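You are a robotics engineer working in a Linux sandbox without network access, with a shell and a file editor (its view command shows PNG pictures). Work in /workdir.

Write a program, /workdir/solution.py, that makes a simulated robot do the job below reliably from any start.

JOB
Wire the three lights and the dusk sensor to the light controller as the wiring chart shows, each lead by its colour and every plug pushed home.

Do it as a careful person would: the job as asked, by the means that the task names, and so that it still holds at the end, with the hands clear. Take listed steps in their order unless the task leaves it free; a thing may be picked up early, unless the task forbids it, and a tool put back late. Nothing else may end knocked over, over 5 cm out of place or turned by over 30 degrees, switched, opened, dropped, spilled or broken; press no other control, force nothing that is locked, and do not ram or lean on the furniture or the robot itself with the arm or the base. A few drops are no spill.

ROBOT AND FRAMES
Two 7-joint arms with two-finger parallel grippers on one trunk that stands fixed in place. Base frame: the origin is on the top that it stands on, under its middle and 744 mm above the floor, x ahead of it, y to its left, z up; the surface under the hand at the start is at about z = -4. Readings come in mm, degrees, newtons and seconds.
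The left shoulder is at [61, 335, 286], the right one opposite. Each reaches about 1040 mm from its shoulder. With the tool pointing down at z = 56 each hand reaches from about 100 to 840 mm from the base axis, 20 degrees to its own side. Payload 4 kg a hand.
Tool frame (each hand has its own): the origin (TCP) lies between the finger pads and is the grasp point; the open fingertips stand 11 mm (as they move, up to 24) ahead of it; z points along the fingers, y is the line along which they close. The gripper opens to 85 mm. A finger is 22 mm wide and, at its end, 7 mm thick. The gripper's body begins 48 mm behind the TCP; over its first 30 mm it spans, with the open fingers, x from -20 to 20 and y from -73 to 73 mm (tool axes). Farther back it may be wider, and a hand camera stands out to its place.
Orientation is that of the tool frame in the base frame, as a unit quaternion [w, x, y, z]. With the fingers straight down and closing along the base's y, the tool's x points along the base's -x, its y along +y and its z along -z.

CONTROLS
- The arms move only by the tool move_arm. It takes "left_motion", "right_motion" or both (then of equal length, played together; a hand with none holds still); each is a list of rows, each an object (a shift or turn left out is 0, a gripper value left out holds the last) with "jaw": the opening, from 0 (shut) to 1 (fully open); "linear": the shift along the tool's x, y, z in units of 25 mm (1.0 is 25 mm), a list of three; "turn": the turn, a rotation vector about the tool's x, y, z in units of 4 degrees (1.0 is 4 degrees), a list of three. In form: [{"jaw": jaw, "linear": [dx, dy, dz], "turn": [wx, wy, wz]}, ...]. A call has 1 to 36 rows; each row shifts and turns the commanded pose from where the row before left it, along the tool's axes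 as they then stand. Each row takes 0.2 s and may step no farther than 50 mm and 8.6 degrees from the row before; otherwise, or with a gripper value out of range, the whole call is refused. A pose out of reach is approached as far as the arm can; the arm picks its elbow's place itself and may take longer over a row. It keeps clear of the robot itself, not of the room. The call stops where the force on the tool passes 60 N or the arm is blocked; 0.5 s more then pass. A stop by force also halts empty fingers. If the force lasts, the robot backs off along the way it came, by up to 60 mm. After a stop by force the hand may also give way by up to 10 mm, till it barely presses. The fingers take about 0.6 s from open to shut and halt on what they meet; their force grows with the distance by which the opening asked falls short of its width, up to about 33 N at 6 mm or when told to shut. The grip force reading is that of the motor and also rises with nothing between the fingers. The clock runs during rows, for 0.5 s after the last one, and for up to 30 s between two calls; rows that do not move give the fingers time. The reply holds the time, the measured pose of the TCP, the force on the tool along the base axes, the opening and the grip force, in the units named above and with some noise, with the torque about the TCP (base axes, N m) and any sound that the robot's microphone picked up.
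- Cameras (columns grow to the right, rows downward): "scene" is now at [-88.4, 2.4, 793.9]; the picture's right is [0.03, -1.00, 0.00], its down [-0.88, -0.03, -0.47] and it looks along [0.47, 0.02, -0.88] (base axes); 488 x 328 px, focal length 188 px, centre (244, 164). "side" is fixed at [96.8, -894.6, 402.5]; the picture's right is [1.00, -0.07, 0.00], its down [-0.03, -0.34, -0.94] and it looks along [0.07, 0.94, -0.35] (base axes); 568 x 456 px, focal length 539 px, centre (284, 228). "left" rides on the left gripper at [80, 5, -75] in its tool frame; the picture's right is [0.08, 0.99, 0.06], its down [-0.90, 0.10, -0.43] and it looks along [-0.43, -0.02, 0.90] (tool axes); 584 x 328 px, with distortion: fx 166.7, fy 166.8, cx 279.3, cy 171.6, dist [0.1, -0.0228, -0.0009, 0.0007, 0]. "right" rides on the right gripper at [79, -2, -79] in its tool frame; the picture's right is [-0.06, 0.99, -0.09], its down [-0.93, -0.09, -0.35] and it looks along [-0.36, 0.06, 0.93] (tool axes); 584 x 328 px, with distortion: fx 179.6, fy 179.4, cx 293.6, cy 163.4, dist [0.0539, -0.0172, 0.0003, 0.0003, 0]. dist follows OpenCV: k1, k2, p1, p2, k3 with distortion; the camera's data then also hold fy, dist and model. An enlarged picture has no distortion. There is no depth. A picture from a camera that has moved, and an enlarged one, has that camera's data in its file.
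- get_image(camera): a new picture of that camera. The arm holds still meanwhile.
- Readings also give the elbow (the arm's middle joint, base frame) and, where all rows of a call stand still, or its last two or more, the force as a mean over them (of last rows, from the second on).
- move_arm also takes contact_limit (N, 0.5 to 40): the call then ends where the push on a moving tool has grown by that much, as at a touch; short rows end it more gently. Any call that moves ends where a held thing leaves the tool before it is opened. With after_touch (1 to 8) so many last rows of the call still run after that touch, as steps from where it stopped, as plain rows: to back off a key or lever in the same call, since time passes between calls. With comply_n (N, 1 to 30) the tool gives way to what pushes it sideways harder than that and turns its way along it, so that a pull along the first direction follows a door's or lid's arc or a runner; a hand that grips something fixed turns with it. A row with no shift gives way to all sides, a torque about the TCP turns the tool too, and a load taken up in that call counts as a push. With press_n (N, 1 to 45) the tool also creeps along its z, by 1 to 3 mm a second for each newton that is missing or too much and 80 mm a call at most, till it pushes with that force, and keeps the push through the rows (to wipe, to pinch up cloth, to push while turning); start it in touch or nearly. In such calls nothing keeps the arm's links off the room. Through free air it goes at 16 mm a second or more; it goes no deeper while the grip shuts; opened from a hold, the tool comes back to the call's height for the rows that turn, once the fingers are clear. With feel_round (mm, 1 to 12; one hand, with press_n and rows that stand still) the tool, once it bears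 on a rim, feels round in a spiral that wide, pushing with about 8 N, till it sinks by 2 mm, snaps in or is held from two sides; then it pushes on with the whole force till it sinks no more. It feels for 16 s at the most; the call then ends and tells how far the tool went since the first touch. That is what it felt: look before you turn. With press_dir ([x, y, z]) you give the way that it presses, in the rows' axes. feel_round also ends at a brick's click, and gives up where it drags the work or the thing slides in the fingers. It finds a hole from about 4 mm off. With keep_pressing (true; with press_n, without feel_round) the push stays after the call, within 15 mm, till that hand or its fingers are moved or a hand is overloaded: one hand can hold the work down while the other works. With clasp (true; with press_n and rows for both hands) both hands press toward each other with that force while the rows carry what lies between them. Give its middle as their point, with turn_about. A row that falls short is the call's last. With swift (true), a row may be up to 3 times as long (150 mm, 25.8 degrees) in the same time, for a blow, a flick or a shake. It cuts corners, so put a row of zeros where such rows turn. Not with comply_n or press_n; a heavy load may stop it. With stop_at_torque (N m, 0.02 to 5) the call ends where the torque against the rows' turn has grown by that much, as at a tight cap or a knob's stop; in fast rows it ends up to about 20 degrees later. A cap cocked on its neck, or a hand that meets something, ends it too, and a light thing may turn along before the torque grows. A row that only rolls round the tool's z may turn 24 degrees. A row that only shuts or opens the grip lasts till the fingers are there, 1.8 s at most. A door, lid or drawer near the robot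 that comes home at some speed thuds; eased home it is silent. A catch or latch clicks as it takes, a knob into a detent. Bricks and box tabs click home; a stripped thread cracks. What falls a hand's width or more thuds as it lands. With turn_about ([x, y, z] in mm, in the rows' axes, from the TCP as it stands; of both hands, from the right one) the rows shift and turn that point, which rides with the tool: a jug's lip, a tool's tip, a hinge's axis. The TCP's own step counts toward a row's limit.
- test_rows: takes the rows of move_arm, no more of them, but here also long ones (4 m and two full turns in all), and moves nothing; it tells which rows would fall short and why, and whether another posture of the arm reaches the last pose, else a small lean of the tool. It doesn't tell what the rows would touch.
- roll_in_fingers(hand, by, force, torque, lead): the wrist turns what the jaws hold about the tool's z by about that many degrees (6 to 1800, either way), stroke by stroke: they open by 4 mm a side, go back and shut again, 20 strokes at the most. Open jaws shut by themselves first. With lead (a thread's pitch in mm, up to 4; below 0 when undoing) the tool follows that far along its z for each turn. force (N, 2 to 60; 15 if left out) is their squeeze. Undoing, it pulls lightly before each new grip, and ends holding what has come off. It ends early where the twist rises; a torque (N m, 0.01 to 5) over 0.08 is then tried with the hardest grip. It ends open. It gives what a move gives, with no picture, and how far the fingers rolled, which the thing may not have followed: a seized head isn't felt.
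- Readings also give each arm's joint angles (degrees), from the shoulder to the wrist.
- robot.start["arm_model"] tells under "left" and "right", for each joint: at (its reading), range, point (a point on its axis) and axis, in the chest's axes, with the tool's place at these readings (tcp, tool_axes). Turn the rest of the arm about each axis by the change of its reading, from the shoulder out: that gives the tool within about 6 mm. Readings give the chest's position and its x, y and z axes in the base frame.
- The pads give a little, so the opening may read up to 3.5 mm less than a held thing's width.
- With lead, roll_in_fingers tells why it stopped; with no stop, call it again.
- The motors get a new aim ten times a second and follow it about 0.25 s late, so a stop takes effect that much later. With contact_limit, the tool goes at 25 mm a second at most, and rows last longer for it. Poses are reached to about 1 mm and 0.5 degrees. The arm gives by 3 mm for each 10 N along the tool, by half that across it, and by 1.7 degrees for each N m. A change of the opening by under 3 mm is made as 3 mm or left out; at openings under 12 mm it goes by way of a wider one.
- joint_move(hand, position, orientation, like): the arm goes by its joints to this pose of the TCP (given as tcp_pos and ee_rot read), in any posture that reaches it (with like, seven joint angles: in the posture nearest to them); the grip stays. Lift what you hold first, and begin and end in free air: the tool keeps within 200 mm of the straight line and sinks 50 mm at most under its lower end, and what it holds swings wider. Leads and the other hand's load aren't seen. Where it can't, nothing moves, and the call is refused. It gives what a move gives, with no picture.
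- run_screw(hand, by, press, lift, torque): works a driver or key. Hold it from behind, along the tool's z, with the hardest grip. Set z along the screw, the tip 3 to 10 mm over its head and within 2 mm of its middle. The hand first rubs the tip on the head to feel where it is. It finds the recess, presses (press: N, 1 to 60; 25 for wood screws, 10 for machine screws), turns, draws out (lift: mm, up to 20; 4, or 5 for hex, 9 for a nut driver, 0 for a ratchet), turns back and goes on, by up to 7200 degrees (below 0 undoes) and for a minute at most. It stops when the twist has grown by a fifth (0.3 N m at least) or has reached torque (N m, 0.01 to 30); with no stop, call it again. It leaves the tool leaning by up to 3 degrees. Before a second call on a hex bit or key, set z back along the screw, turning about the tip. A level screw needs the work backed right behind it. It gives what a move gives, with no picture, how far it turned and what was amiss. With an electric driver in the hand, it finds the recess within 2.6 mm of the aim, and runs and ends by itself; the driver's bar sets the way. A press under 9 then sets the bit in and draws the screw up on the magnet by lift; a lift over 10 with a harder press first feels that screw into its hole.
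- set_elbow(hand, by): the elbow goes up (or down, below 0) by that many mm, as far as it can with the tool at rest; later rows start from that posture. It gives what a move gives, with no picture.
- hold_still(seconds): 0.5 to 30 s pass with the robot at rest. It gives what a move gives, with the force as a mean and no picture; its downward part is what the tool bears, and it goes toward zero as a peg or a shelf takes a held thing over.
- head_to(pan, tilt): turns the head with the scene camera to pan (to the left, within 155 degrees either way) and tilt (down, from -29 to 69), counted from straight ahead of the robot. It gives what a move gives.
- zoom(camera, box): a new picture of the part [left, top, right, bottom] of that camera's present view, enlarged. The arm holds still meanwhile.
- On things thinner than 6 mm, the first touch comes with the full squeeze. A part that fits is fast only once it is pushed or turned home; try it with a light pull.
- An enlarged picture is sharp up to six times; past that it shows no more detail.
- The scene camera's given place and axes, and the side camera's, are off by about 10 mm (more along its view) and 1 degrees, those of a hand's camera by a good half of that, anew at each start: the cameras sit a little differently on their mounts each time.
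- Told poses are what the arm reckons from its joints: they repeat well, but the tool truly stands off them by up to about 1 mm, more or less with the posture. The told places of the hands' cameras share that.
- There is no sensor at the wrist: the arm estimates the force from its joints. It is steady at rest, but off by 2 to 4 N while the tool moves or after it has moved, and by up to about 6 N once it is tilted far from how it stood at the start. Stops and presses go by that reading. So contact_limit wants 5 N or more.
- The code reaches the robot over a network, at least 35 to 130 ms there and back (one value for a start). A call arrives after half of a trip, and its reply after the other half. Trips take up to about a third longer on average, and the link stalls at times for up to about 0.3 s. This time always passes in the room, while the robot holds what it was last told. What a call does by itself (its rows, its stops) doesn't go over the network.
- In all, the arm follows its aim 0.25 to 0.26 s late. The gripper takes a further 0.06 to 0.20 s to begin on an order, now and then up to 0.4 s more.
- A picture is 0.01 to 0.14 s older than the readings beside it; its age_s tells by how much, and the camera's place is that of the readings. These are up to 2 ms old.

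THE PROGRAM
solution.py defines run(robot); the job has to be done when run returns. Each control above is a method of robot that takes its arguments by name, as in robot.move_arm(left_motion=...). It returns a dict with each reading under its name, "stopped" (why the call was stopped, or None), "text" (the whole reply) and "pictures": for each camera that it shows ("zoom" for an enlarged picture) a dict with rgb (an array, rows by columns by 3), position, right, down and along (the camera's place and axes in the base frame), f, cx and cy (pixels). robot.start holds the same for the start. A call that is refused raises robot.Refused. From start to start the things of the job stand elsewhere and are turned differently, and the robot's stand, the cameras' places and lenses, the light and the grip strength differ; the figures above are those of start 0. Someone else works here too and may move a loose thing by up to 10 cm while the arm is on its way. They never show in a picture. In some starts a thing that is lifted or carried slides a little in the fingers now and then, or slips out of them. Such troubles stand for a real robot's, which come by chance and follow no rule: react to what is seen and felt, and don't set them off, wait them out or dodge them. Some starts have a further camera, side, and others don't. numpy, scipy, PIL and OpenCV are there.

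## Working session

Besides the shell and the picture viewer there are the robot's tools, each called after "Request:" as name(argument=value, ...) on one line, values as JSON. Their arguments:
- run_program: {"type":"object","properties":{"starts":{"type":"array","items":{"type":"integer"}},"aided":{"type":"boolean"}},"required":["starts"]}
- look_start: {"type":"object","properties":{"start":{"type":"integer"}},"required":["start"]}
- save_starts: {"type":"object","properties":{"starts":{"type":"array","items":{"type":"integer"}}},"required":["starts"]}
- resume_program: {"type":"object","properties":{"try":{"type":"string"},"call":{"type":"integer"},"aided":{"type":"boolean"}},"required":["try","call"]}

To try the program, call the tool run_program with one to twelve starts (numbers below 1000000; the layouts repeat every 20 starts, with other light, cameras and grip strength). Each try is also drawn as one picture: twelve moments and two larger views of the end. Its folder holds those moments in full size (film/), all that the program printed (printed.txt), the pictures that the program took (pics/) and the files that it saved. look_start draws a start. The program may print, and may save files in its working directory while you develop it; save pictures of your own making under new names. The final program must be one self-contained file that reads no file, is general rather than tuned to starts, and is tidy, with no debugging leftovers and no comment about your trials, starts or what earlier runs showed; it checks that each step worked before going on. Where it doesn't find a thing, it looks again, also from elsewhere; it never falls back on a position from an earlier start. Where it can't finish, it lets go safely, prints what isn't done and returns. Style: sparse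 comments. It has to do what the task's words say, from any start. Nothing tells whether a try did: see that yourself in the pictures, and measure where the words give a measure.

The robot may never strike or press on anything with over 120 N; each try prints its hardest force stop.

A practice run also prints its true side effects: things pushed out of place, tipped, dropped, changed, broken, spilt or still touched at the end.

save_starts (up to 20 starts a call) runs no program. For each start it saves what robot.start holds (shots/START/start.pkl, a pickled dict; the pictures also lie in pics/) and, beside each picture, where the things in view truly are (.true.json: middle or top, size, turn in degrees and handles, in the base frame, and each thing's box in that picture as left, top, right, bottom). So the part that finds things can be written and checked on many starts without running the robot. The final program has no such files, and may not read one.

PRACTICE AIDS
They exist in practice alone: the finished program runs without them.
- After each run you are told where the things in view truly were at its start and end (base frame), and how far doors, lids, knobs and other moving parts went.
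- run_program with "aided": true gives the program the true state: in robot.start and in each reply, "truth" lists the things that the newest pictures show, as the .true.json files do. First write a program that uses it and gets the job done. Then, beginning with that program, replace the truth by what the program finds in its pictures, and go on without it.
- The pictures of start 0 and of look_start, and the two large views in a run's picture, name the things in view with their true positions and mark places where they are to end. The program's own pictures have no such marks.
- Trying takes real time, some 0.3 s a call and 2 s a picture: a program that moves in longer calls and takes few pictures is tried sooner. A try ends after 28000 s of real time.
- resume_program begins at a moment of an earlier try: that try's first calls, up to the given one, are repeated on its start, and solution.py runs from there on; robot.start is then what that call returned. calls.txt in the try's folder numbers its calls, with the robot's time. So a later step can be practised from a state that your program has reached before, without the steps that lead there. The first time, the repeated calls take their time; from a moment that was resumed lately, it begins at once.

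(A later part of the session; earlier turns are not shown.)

```bash
cd /workdir && sed -n 1,730p solution.py
```

```text
"""Wires three lights and a dusk sensor to their controller as the wiring chart shows."""
import itertools
from collections import Counter
from contextlib import suppress
from dataclasses import dataclass, replace

import cv2
import numpy as np
from scipy import ndimage
from scipy.optimize import least_squares, linear_sum_assignment
from scipy.sparse import coo_matrix
from scipy.sparse.csgraph import dijkstra
from scipy.spatial.distance import cdist
from scipy.spatial.transform import Rotation

HANDS = ('left', 'right')
CAMERAS = (*HANDS, 'scene')
COLOURS = ('red', 'blue', 'yellow', 'white')
LETTERS = ('A', 'B', 'C', 'D')
# Each device's height over its socket, and the spans of its lamp or dome: inward, to the left and up.
SHAPES = {'POST': (122, (2, 76), (-36, 36), (120, 176)), 'STEP': (100, (-7, 0), (-33, 33), (38, 90)),
          'SPOT': (45, (4, 72), (-32, 32), (40, 52)), 'SENSOR': (45, (11, 62), (-24, 24), (40, 78))}
DEVICES = tuple(SHAPES)
HUES = {'red': 0, 'yellow': 49, 'green': 160, 'blue': 221}
CHANNELS = {'red': (1, -1, 0), 'yellow': (0, 1, -1), 'blue': (-1, 0, 1), 'white': (0, 0, 1), 'black': (-0.5, 0, -0.5)}
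JOINT_TORQUES = (32, 32, 32, 32, 9, 9, 9)
X, Y, Z = np.eye(3)
DOWN = np.diag([-1., 1, -1])


class Trouble(Exception):
    """A step did not work."""


class Refusal(Trouble):
    """The robot would not make a move."""


# ---------------------------------------------------------------- geometry

def unit(v):
    v = np.asarray(v, float)
    return v / np.maximum(np.linalg.norm(v, axis=-1, keepdims=True), 1e-9)


def length(v):
    return np.linalg.norm(v, axis=-1)


def spin(axis, degrees):
    """Rotation matrices about one axis, for any array of angles."""
    x, y, z = unit(axis)
    k = np.array([[0, -z, y], [z, 0, -x], [-y, x, 0]])
    a = np.radians(np.asarray(degrees, float))[..., None, None]
    return np.eye(3) + np.sin(a) * k + (1 - np.cos(a)) * (k @ k)


def apply(R, v):
    return np.einsum('...ij,...j->...i', R, v)


def compose(outer, inner):
    return outer[0] + outer[1] @ inner[0], outer[1] @ inner[1]


def inverse(pose):
    return -pose[1].T @ pose[0], pose[1].T


def wrap(degrees):
    return (degrees + 180) % 360 - 180


def heading(v):
    return np.degrees(np.arctan2(v[1], v[0]))


def grid(origin, across, down, columns, rows):
    return origin + np.asarray(columns)[None, :, None] * across + np.asarray(rows)[:, None, None] * down


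def around(point, radius):
    return point + radius * np.vstack([np.eye(3), -np.eye(3)])


def arc_lengths(line):
    return np.append(0, np.cumsum(length(np.diff(line, axis=0))))


def way_back(before, node):
    path = [node]
    while before[path[-1]] >= 0:
        path.append(before[path[-1]])
    return path


# ---------------------------------------------------------------- pictures

@dataclass
class View:
    """A picture with its camera; the rows of axes are right, down and along."""
    camera: str
    position: np.ndarray
    axes: np.ndarray
    focal: np.ndarray
    centre: np.ndarray
    radial: tuple
    rgb: np.ndarray

    @classmethod
    def of(cls, camera, picture):
        axes = np.array([picture[k] for k in ('right', 'down', 'along')], float)
        dist = picture.get('dist')
        return cls(camera, np.array(picture['position'], float), axes,
                   np.array([picture['f'], picture.get('fy') or picture['f']]),
                   np.array([picture['cx'], picture['cy']]) - 0.5,
                   (0, 0) if dist is None else tuple(dist[:2]), balanced(picture['rgb']))

    @property
    def size(self):
        return np.array(self.rgb.shape[1::-1])

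    def moved(self, p, R):
        return replace(self, position=p + R @ self.position, axes=self.axes @ R.T)

    def corrected(self, error):
        turn = Rotation.from_rotvec(error[3:], degrees=True).as_matrix()
        return replace(self, position=self.position + error[:3] @ self.axes, axes=turn @ self.axes)

    def project(self, points):
        d = (np.asarray(points, float) - self.position) @ self.axes.T
        xy = d[..., :2] / np.maximum(d[..., 2:], 1e-2)
        r2 = np.minimum((xy ** 2).sum(-1, keepdims=True), 4)
        return self.centre + self.focal * xy * (1 + self.radial[0] * r2 + self.radial[1] * r2 ** 2)

    def ray(self, pixels):
        xy = bent = (np.asarray(pixels, float) - self.centre) / self.focal
        for _ in range(6):
            r2 = np.minimum((xy ** 2).sum(-1, keepdims=True), 4)
            xy = bent / (1 + self.radial[0] * r2 + self.radial[1] * r2 ** 2)
        return unit(xy @ self.axes[:2] + self.axes[2])

    def on_plane(self, pixels, point, normal=Z):
        ray = self.ray(pixels)
        return self.position + ray * (((point - self.position) @ normal) / (ray @ normal))[..., None]

    def shows(self, points, border=0):
        uv = self.project(points)
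        return ((uv >= border) & (uv <= self.size - 1 - border)).all(-1)

    def sample(self, points, image=None):
        uv = np.clip(self.project(points), -9, 9999).astype('f4')
        return cv2.remap(self.rgb if image is None else image, uv, None, cv2.INTER_LINEAR,
                         borderMode=cv2.BORDER_REPLICATE)


def balanced(rgb):
    """Takes out the colour cast, judged by the picture's greyish parts."""
    rgb = np.asarray(rgb, 'f4')
    pixels = rgb[::4, ::4].reshape(-1, 3)
    pixels = pixels[(pixels.min(1) > 70) & (pixels.min(1) > 0.72 * pixels.max(1))]
    if len(pixels) < 50:
        return rgb
    pixels = pixels[pixels.sum(1) >= np.median(pixels.sum(1))]
    return rgb / np.median(pixels / pixels.mean(1, keepdims=True), 0)


def blur(image, sigma):
    return cv2.GaussianBlur(np.asarray(image, 'f4'), (0, 0), sigma)


def disc(diameter):
    return cv2.getStructuringElement(cv2.MORPH_ELLIPSE, (int(diameter) | 1,) * 2)


def tint(rgb, colour):
    """Saturation, counted only near the colour's hue."""
    hue = cv2.cvtColor(rgb, cv2.COLOR_RGB2HSV)[..., 0]
    reach = {'green': 45, 'blue': 35}.get(colour, 20)
    near = np.clip((reach - np.abs(wrap(hue - HUES[colour]))) / 10, 0, 1)
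    return near * np.ptp(rgb, axis=-1) / (rgb.max(-1) + 15)


def blobs(mask, least):
    """The pixels (column, row) of each connected patch, largest first."""
    _, labels, stats, _ = cv2.connectedComponentsWithStats(mask.astype('u1'))
    order = [i for i in np.argsort(-stats[:, 4]) if i and stats[i, 4] >= least]
    return [np.argwhere(labels == i)[:, ::-1] for i in order]


def oblong(points):
    """Middle, long direction, length and width of the rectangle round level points."""
    corners = cv2.boxPoints(cv2.minAreaRect(points[:, :2].astype('f4'))).astype(float)
    short, long = sorted([corners[1] - corners[0], corners[2] - corners[1]], key=length)
    return np.append(corners.mean(0), points[0, 2]), np.append(unit(long), 0), length(long), length(short)


# ---------------------------------------------------------------- the chart

def stamp(ink):
    rows, columns = np.nonzero(ink > 0.5)
    if len(rows) < 8:
        return np.zeros(24 * 72)
    patch = ink[rows.min():rows.max() + 1, columns.min():columns.max() + 1].astype('f4')
    patch = blur(cv2.resize(patch, (72, 24), interpolation=cv2.INTER_AREA), 1.5).ravel()
    return unit(patch - patch.mean())


def read_words(inks, words):
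    """Tells which of the words each patch of ink spells, or None."""
    drawn = [cv2.putText(np.zeros((90, 320), 'u1'), word, (10, 65), cv2.FONT_HERSHEY_SIMPLEX, 2, 1, 6) for word in words]
    match = np.array([stamp(ink) for ink in inks]) @ np.array([stamp(ink) for ink in drawn]).T
    rows, columns = linear_sum_assignment(-match)
    return [words[k] if match[row, k] > 0.45 else None for row, k in zip(rows, columns)]


def green_bands(view, height, gap):
    mask = cv2.morphologyEx((tint(blur(view.rgb, 0.7), 'green') > 0.2).astype('u1'), cv2.MORPH_CLOSE, disc(gap))
    return [(pixels, *oblong(view.on_plane(pixels, height * Z))) for pixels in blobs(mask, 12)
            if view.ray(pixels)[:, 2].max() < -0.3]


def controller_strips(view):
    """Green name strips on a grey lid, as misfit, middle and long direction, likeliest first."""
    found = []
    for _, middle, along, long, wide in green_bands(view, 72, 5):
        if 100 < long < 220 and 8 < wide < 45:
            lid = view.sample(grid(middle, along, np.cross(Z, along), np.linspace(-60, 60, 9), [-24, 24])) + 1
            grey = np.median(np.ptp(lid, axis=-1) / lid.max(-1), 1).max()
            uneven = abs(np.log(lid[0].mean() / lid[1].mean()))
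            found.append((abs(long - 175) / 100 + grey + uneven + lid.mean() / 400 + length(middle) / 1000, middle, along))
    return sorted(found, key=lambda strip: strip[0])


def chart_sheet(view, inward):
    """The chart, squared up by its title band to a sheet 400 wide."""
    bands = green_bands(view, 250, 7)
    if not bands:
        raise Trouble('the chart is not in view')
    pixels, middle, along = bands[0][:3]
    hull = view.on_plane(cv2.convexHull(pixels.astype('i4'))[:, 0], middle)
    edges = np.roll(hull, -1, 0) - hull
    edges = edges[(length(edges) > 30) & (np.abs(unit(edges) @ along) > 0.98)]
    right = unit(np.sign(edges @ np.cross(inward, Z)) @ edges)
    down = spin(right, -30) @ -Z
    flat = (view.on_plane(pixels, middle, np.cross(right, down)) - middle) @ np.array([right, down]).T
    (left, top), (end, _) = np.percentile(flat, [0.3, 99.7], axis=0)
    step = (end - left) / 400
    return view.sample(grid(middle, right, down, left + step * np.arange(400), top + step * np.arange(300)))


def symbol_colour(patch):
    strengths = [np.median(tint(patch, colour)) for colour in COLOURS[:3]] + [0.3]
    return COLOURS[int(np.argmax(strengths))]


def read_chart(view, inward):
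    """Gives each colour's controller letter and device."""
    sheet = chart_sheet(view, inward)
    bright = sheet.max(-1)
    ink = 1 - bright / np.percentile(bright[:, 100:390], 75, axis=1, keepdims=True)
    dark = (ink > 0.35) & (np.ptp(sheet, axis=-1) < 0.45 * bright + 10)
    panels = blobs(cv2.morphologyEx(ndimage.binary_fill_holes(dark[:275, :130]).astype('u1'), cv2.MORPH_OPEN, disc(21)), 5000)
    if not panels:
        raise Trouble('the chart cannot be read')
    (left, right), (top, bottom) = (np.flatnonzero(counts > 0.6 * counts.max())[[0, -1]] for counts in map(np.bincount, panels[0].T))
    print_on_panel = ink[top + 4:bottom - 3, left + 10:right - 9] < 0.3
    glyphs = sorted(blobs(print_on_panel, 80)[:4], key=lambda glyph: glyph[:, 1].mean())
    if len(glyphs) < 4:
        raise Trouble('the chart cannot be read')
    letters, words, starts, ends = [], [], [], []
    for glyph in glyphs:
        (x0, y0), (x1, y1) = glyph.min(0), glyph.max(0)
        row = top + 4 + (y0 + y1) // 2
        letters.append(print_on_panel[y0:y1 + 1, x0:x1 + 1])
        starts.append(symbol_colour(sheet[row - 4:row + 5, right + 5:right + 14]))
        ends.append(symbol_colour(sheet[row - 4:row + 5, 258:267]))
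        words.append(word_ink(ink[row - 17:row + 18, 276:392]))
    letters, words = read_words(letters, LETTERS), read_words(words, DEVICES)
    if len(set(starts)) < 4 or len(set(ends)) < 4 or None in letters + words:
        raise Trouble('the chart cannot be read')
    return {colour: (letters[starts.index(colour)], words[ends.index(colour)]) for colour in starts}


def word_ink(ink):
    """Keeps the lettering and drops the frame round it."""
    word, ink = np.zeros(ink.shape), blur(ink, 0.8)
    for pixels in blobs(ink > 0.55 * np.percentile(ink, 97), 25):
        rows = pixels[:, 1]
        if 10 < np.ptp(rows) < 29 and abs(rows.mean() - len(ink) / 2) < 8 and np.ptp(pixels[:, 0]) > 5:
            word[rows, pixels[:, 0]] = 1
    return word


# ---------------------------------------------------------------- sockets

@dataclass
class Frame:
    """A level frame whose axes run inward, to the left and up."""
    origin: np.ndarray
    inward: np.ndarray

    @property
    def left(self):
        return np.cross(Z, self.inward)

    @property
    def axes(self):
        return np.array([self.inward, self.left, Z])

    def at(self, inward=0, left=0, up=0):
        return self.origin + np.stack(np.broadcast_arrays(inward, left, up), -1) @ self.axes

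    def local(self, points):
        return (points - self.origin) @ self.axes.T

    def box(self, *spans):
        return self.at(*np.mean(spans, 1)), self.axes, np.ptp(spans, axis=1) / 2

    def corners(self, *spans):
        return self.at(*np.array(list(itertools.product(*spans))).T)


@dataclass
class Sighting:
    """A socket's hole in the pixels of one view."""
    name: str
    view: View
    hole: np.ndarray


def find_holes(front, scale):
    """Round black spots in a squared-up picture of the fronts."""
    light = np.log(front.max(-1) + 12)
    spot = blur(light, 3.5 * scale) - blur(light, 1.4 * scale)
    rows, columns = np.mgrid[-8 * scale:8 * scale + 1, -8 * scale:8 * scale + 1]
    radius = np.hypot(rows, columns) / scale
    holes = []
    for row, column in np.argwhere((spot == ndimage.maximum_filter(spot, 8 * scale)) & (spot > 0.13)):
        patch = np.exp(cv2.getRectSubPix(light, radius.shape, (float(column), float(row))))
        core, ring = np.median(patch[radius < 1.5]), np.percentile(patch[(radius > 6) & (radius < 8)], [3, 50, 97])
        dark = (patch <= (core + ring[1]) / 2) & (radius < 6)
        size = np.sqrt(dark.sum() / np.pi) / scale
        if 1.6 < size < 5 and ring[2] - ring[0] < 0.7 * (ring[1] - core):
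            pixels = np.column_stack([columns[dark], rows[dark]])
            if length(pixels - pixels.mean(0)).max() / scale < 1.2 * size + 0.5:
                holes.append(pixels.mean(0) + [column, row])
    return holes


def hole_near(view, socket):
    """The middle of a socket's hole, set right by a close view if that shows its rim."""
    steps = np.arange(-3, 3, 0.15)
    middles = grid(socket.origin, socket.left, Z, steps, steps).reshape(-1, 1, 3)
    spokes = spin(socket.inward, np.arange(0, 360, 15)) @ Z
    light = np.log([view.sample(middles + radius * spokes).max(-1) + 12 for radius in np.arange(2, 3.7, 0.15)])
    scores = np.tanh(light[3:] - light[:-3]).mean(-1).max(0)
    return middles[scores.argmax(), 0] if scores.max() > 0.45 and socket.local(view.position)[0] < -40 else socket.origin


def label_ink(front, hole, scale):
    """The lettering on the white label over a hole, or None."""
    pale = blur(front.min(-1), 0.7)
    column, row = hole.astype(int)
    near = np.s_[max(row - 32 * scale, 0):max(row - 14 * scale, 1), max(column - 10 * scale, 0):column + 10 * scale]
    paper, paint = np.percentile(pale[near], 88), pale[max(row - 7 * scale, 0), column]
    if paper < 1.3 * paint:
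        return None
    white = ndimage.binary_fill_holes(cv2.morphologyEx((pale > (paper + paint) / 2).astype('u1'), cv2.MORPH_CLOSE, disc(3)))
    patches = ndimage.label(cv2.morphologyEx(white.astype('u1'), cv2.MORPH_OPEN, np.ones((6 * scale + 1,) * 2)))[0]
    if not patches[near].any():
< truncated lines 372-447 >
...   return dict(zip(CAMERAS, errors)), front, dict(zip(names, holes)), sightings


# ---------------------------------------------------------------- plugs and cords

@dataclass
class Plug:
    """A plug's body, twice as long as wide; the columns of turn are the pin's direction, left and up."""
    colour: str
    middle: np.ndarray
    turn: np.ndarray
    width: float
    score: float = 0

    @property
    def pose(self):
        return self.middle, self.turn

    @property
    def pin(self):
        return self.turn[:, 0]

    @property
    def tail(self):
        return self.middle - 1.7 * self.width * self.pin

    def varied(self, x):
        """Middles, turns and widths for rows of shifts, turns and growth."""
        return (self.middle + x[..., :3] @ self.turn.T, self.turn @ Rotation.from_rotvec(x[..., 3:6], degrees=True).as_matrix(),
                self.width + x[..., 6])

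    def at(self, points):
        return self.middle + self.width * np.asarray(points) @ self.turn.T


def body_outline(eyes):
    """Points, normals and weights along the body's outline, in plug widths, for eyes in the plug's frame."""
    rounding = 0.16
    half = np.array([1, 0.5, 0.5]) - rounding
    sides = np.array([s for s in itertools.product((-1, 0, 1), repeat=3) if s.count(0) == 1]).repeat(4, 0)
    edges = (sides == 0) * half
    points = sides * half + edges * np.tile([-0.9, -0.3, 0.3, 0.9], 12)[:, None]
    across = np.cross(edges, unit(points - eyes[:, None]))
    normals = unit(across) * np.sign((across * points).sum(-1, keepdims=True))
    weights = ((sides * eyes[:, None] > half).sum(-1) == 1) * np.sqrt(length(across))
    return points + rounding * normals, normals, weights


def boot_outline(eyes):
    """The same for the black boot behind the body."""
    side = unit(np.cross(X, eyes))
    frames = np.stack([np.broadcast_to(X, side.shape), side, np.cross(side, X)], 1)
    flank = [(x, s * r, 0, 0, s, 0) for x, r in [(-1.12, 0.3), (-1.3, 0.27), (-1.48, 0.23)] for s in (-1, 1)]
    collar = [(-1, 0.325 * y, 0.325 * z, 0.7, 0.7 * y, 0.7 * z) for y, z in [(-0.6, 0.8), (0, 1), (0.6, 0.8)]]
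    table = np.array(flank + collar + [(-1.6, 0, 0.14, -1.3, 0, 0)] * 2)
    return table[:, :3] @ frames, table[:, 3:] @ frames, np.ones((len(eyes), len(table)))


def likeness(rgb, colour):
    """Grows by about one across a clear edge into a thing of that colour."""
    if colour == 'black':
        return -2.5 * np.log(rgb.max(-1) + 15)
    if colour == 'white':
        return 7 * np.log(rgb.min(-1) + 15)
    return 4 * tint(rgb, colour)


def outline_scores(view, colour, middles, turns, widths, reach):
    """How clearly the picture shows a plug's edges in each of many poses, from 0 to 1."""
    back = np.swapaxes(turns, 1, 2)
    eyes = apply(back, view.position - middles) / widths[:, None]
    scores = 0
    for outline, shade, share in [(body_outline, colour, 0.65), (boot_outline, 'black', 0.35)]:
        points, normals, weights = outline(eyes)
        inside, outside = (likeness(view.sample(middles[:, None] + (points * widths[:, None, None] + step * normals) @ back), shade)
                           for step in (-reach, reach))
        contrast = np.maximum(np.tanh(inside - outside), -0.2)
        scores = scores + share * (contrast * weights).sum(1) / weights.sum(1)
    return scores


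def filling(view, plug):
    """The share of a plug's body that shows its colour."""
    offsets = list(itertools.product(np.linspace(-0.4, 0.8, 5), (-0.3, 0, 0.3), (0, 0.3)))
    rgb = view.sample(plug.at([offsets]))
    if plug.colour != 'white':
        return np.mean(tint(rgb, plug.colour) > 0.25)
    return np.mean((np.ptp(rgb, axis=-1) < 0.2 * rgb.max(-1)) & (rgb.min(-1) > 0.6 * rgb.min(-1).max()))


def fit_plug(view, guess, doubt, reaches=(2.5, 1.5, 0.8)):
    """Fits a plug's outline; doubt is given for its shifts, its turns and its width."""
    random, doubt = np.random.default_rng(0), np.array(doubt) + 1e-6
    x = random.normal(0, 1, (400, 7))
    for reach in np.repeat(reaches, 3):
        best = x[np.argsort(0.01 * (x * x).sum(1) - outline_scores(view, guess.colour, *guess.varied(x * doubt), reach))[:25]]
        x = random.multivariate_normal(best.mean(0), 1.3 * np.cov(best.T) + 0.002 * np.eye(7), 200)
    x = best.mean(0) * doubt
    return Plug(guess.colour, *guess.varied(x), outline_scores(view, guess.colour, *guess.varied(x[None]), 1.5)[0])


def nearest_edges(view, plug, reach):
    """Points of a plug's outline, and the pixel, direction and clearness of the edge that is seen next to each."""
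    eye = (view.position - plug.middle) @ plug.turn / plug.width
    steps, parts = np.arange(-reach, reach, 0.05)[:, None] / plug.width, []
    for outline, shade in [(body_outline, plug.colour), (boot_outline, 'black')]:
        points, normals, weights = outline(eye[None])
        points, normals = points[weights > 0], normals[weights > 0]
        profiles = view.sample(plug.at(points[:, None] + steps * normals[:, None])) @ CHANNELS[shade]
        drops = np.maximum(-ndimage.gaussian_filter1d(profiles, 3, order=1, mode='nearest'), 0)
        edges, beyond = (view.project(plug.at(points + (steps[drops.argmax(1)] + out) * normals)) for out in (0, 0.1))
        parts.append((points, edges, unit(beyond - edges), np.tanh(drops.max(1) / 5)))
    return map(np.concatenate, zip(*parts))


def measure_plug(view, guess, doubt):
    """Fits a plug in a close view, and then draws the outline onto the edges."""
    plug, x = fit_plug(view, guess, 2 * np.array(doubt)), np.zeros(7)
    blurred = 0.3 * view.focal[0] / length(plug.middle - view.position)

    def misses(x):
        pixels = view.project(Plug(guess.colour, *guess.varied(x * doubt)).at(points))
        return np.append(clearness * ((pixels - edges) * outward).sum(1) / blurred, x)

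    for reach in (2, 1.5, 1, 0.7):
        points, edges, outward, clearness = nearest_edges(view, plug, reach)
        x = least_squares(misses, x, loss='soft_l1').x
        plug = Plug(guess.colour, *guess.varied(x * doubt), plug.score)
    return plug


def cord_mask(rgb, colour):
    if colour == 'white':
        pale = blur(rgb.min(-1), 0.9)
        table = cv2.resize(cv2.medianBlur(np.minimum(pale, 255).astype('u1')[::3, ::3], 21), pale.shape[::-1])
        mask = (pale > 1.09 * cv2.morphologyEx(pale, cv2.MORPH_OPEN, disc(11))) & (pale > table + 0.16 * (225. - table))
    else:
        mask = tint(blur(rgb, 0.7), colour) > 0.38
    _, labels, stats, _ = cv2.connectedComponentsWithStats(mask.astype('u1'))
    return mask & (stats[:, 4] > (70 if colour == 'white' else 30))[labels]


def black_spots(rgb, valid):
    light = blur(rgb.max(-1), 1.5) + 1
    shade = light / cv2.morphologyEx(light, cv2.MORPH_CLOSE, np.ones((19, 19)))
    spots = (shade == cv2.erode(shade, np.ones((13, 13)))) & (shade < 0.5) & valid
    return np.argwhere(spots)[np.argsort(shade[spots])[:30], ::-1]


def backwards(view, plug):
    """Whether the pin was taken for the boot: nothing shows behind it, and the cord does at the other end."""
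    points = [[(way * x, y, 0) for x in (1.75, 1.85, 1.95)] for way in (1, -1) for y in (0, -0.45, 0.45)]
    stripes = likeness(view.sample(plug.at(points)), plug.colour).mean(1).reshape(2, 3)
    nose, tail = stripes[:, :1] - stripes[:, 1:]
    return nose.min() > 0.5 and np.abs(tail).max() < 0.55


def plug_at(spot, views, width):
    """The loose plug whose boot shows as a black spot on the table, or None; its cord may prop it up on its nose."""
    view, fits = min(views, key=lambda view: np.abs(view.project(spot) / view.size - 0.5).max()), []
    for pitch, height in [(0, 5.5), (22, 18), (42, 29)]:
        turns = spin(Z, np.arange(0, 720, 10)) @ spin(Y, pitch)
        middles = view.on_plane(view.project(spot), spot + height * Z) + turns[:, :, 0] * np.repeat([1.25, 1.45], 36)[:, None] * width
        scores = np.array([outline_scores(view, colour, middles, turns, np.full(72, width), 3) for colour in COLOURS])
        shade, k = np.unravel_index(scores.argmax(), scores.shape)
        plug = Plug(COLOURS[shade], middles[k], turns[k], width, scores.max())
        for least in (0.42, 0.55):
            if plug.score > least and all(worth < 0.85 for worth, _ in fits):
                plug = fit_plug(view, plug, (2, 2, 2, 18, 8, 6, 0.2) if pitch else (2, 2, 0, 0, 0, 6, 0.6), (2.2, 1.3))
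                fits += [(plug.score - 0.14 * (pitch > 0), plug)] * bool(filling(view, plug) > 0.65 and view.shows(plug.middle))
                plug = replace(plug, turn=spin(Z, 180) @ plug.turn)
    worth, plug = max(fits, key=lambda fit: fit[0], default=(0, None))
    if not plug or worth < (0.72 if plug.colour == 'white' else 0.6):
        return None
    return replace(plug, turn=plug.turn @ spin(Z, 180 * backwards(view, plug)))


class TableMap:
    """Part of the table as if seen from straight above, a millimetre to the pixel."""

    def __init__(self, frame, ahead, behind, aside):
        self.frame = Frame(frame.at(ahead, aside, 3), frame.inward)
        self.rgb = np.zeros((ahead + behind, 2 * aside, 3), 'f4')
        self.seen = np.zeros(self.rgb.shape[:2], bool)
        self.cords, self.plugs = {}, []

    def place(self, pixels):
        return self.frame.at(-pixels[..., 1], -pixels[..., 0])

    def pixel(self, points):
        return np.clip(-self.frame.local(points)[..., 1::-1], 0, np.array(self.seen.shape[::-1]) - 1).round().astype(int)

    def read(self, image, points):
        pixels = self.pixel(points)
        return image[pixels[..., 1], pixels[..., 0]]

    def points(self, step):
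        rows, columns = self.seen.shape
        return self.place(np.moveaxis(np.mgrid[:rows:step, :columns:step][::-1], 0, -1) + step // 2)

    def add(self, views, blinds, width):
        """Takes in enlarged pictures that were all made from one place."""
        size = self.seen.shape[::-1]
        hidden = cv2.resize(blinds.hides(views[0].position, self.points(5)).astype('f4'), size) > 0.2
        fresh = np.zeros_like(hidden)
        for view in views:
            lens = np.array([[view.focal[0], 0, view.centre[0]], [0, view.focal[1], view.centre[1]], Z])
            warp = lens @ view.axes @ np.column_stack([-self.frame.left, -self.frame.inward, self.frame.origin - view.position])
            flat = cv2.warpPerspective(np.dstack([view.rgb, np.ones(view.rgb.shape[:2], 'f4')]), warp, size,
                                       flags=cv2.INTER_LINEAR | cv2.WARP_INVERSE_MAP)
            ahead = np.add.outer(warp[2, 1] * np.arange(size[1]), warp[2, 0] * np.arange(size[0])) + warp[2, 2] > 0
            part = (flat[..., 3] > 0.99) & ahead & ~hidden & ~fresh
            self.rgb[part] = flat[part, :3]
            fresh |= part
        if not fresh.any():
            raise Trouble('the table is not in view')
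        self.seen |= fresh
        rgb = self.rgb[tuple(ndimage.distance_transform_edt(~fresh, return_distances=False, return_indices=True))]
        self.cords = {colour: np.where(fresh, cord_mask(rgb, colour), self.cords.get(colour, False)) for colour in COLOURS}
        found = self.plugs + [plug for boot in self.place(black_spots(rgb, fresh)) if (plug := plug_at(boot, views, width))]
        self.plugs = []
        for plug in sorted(found, key=lambda plug: -plug.score):
            if all(length(plug.middle - other.middle) > 13 for other in self.plugs):
                self.plugs.append(plug)

    def distance(self, colours, points):
        """How far points are from the leads of these colours."""
        bare = ~np.any([self.cords[colour] for colour in colours], 0)
        return self.read(cv2.distanceTransform(bare.astype('u1'), cv2.DIST_L2, 3), points)

    def elbow_room(self, colour, points):
        return self.distance(set(COLOURS) - {colour}, points)

    def exposure(self, points):
        """How far points are from the parts that were not seen."""
        return self.read(ndimage.distance_transform_edt(self.seen), points)

    def underpasses(self, colour, run, others):
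        """Where along a run one of the other cords lies on top and breaks it in two."""
        cord = self.cords[colour]
        nearest = tuple(ndimage.distance_transform_edt(~cord, return_distances=False, return_indices=True))
        breaks = np.flatnonzero(np.diff(self.read(ndimage.label(cord)[0][nearest], run)))
        return breaks[self.distance(others, run[breaks]) < 5] if others else breaks[:0]

    def trace(self, colour, posts, start=None, end=None, known=None):
        """The likeliest run of a cord between the posts; an end that is not given is where it is last seen, off a known run."""
        cell = 3
        on = cv2.dilate(self.cords[colour].astype('u1'), disc(3))[::cell, ::cell] > 0
        unseen = ~self.seen[::cell, ::cell]
        if on.sum() < 20:
            raise Trouble(f'the {colour} cord is not in view')
        if start is None:
            start = self.trace(colour, posts, self.place(cell * blobs(on, 1)[0][0]))[-1]
        solid = length((self.points(cell)[..., None, :] - posts)[..., :2]).min(-1) < 48
        toll, worth = (np.select([solid, on, unseen], values[:3], values[3]).ravel() for values in [(99, 1, 5, 30), (-9, 1, -0.4, -3)])
        if known is not None:
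            worth[cdist(self.points(cell).reshape(-1, 3), known[::3]).min(1) < 12] = 0
        index = np.arange(on.size).reshape(on.shape)
        a = np.tile(index[:-1, 1:-1].ravel(), 4)
        b = a + np.repeat([1, on.shape[1], on.shape[1] - 1, on.shape[1] + 1], len(a) // 4)
        graph = coo_matrix(((toll[a] + toll[b]) * np.repeat([1, 1.41], len(a) // 2), (a, b)), (on.size,) * 2)
        first = index[tuple(self.pixel(start)[::-1] // cell)]
        before = dijkstra(graph, directed=False, indices=first, return_predecessors=True)[1]
        if end is None:
            jump, worth = np.where(before < 0, first, before), np.where(before < 0, 0, worth)
            for _ in range(10):
                worth, jump = worth + worth[jump], jump[jump]
        last = worth.argmax() if end is None else index[tuple(self.pixel(end)[::-1] // cell)]
        cells = np.column_stack(np.unravel_index(way_back(before, last)[::-1], on.shape))
        return self.place(ndimage.gaussian_filter1d(cell * cells[:, ::-1].astype(float), 2, axis=0, mode='nearest'))

    def loop(self, posts, first, last):
        """The run of a wired lead, which cuts across neither between its plugs nor where it crosses itself."""
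        posts = np.vstack([posts, (first.middle + last.middle) / 2 + np.outer([-25, 25], first.pin)])
        run = self.trace(first.colour, posts, first.tail, last.tail)
        out = self.trace(first.colour, posts, first.tail, known=run)
        if arc_lengths(run)[-1] > 450 or length(run - out[-1]).min() < 30:
            return run
        return np.vstack([out, self.trace(first.colour, posts, out[-1], last.tail)])


# ---------------------------------------------------------------- the robot's body and the room

class Kinematics:
```

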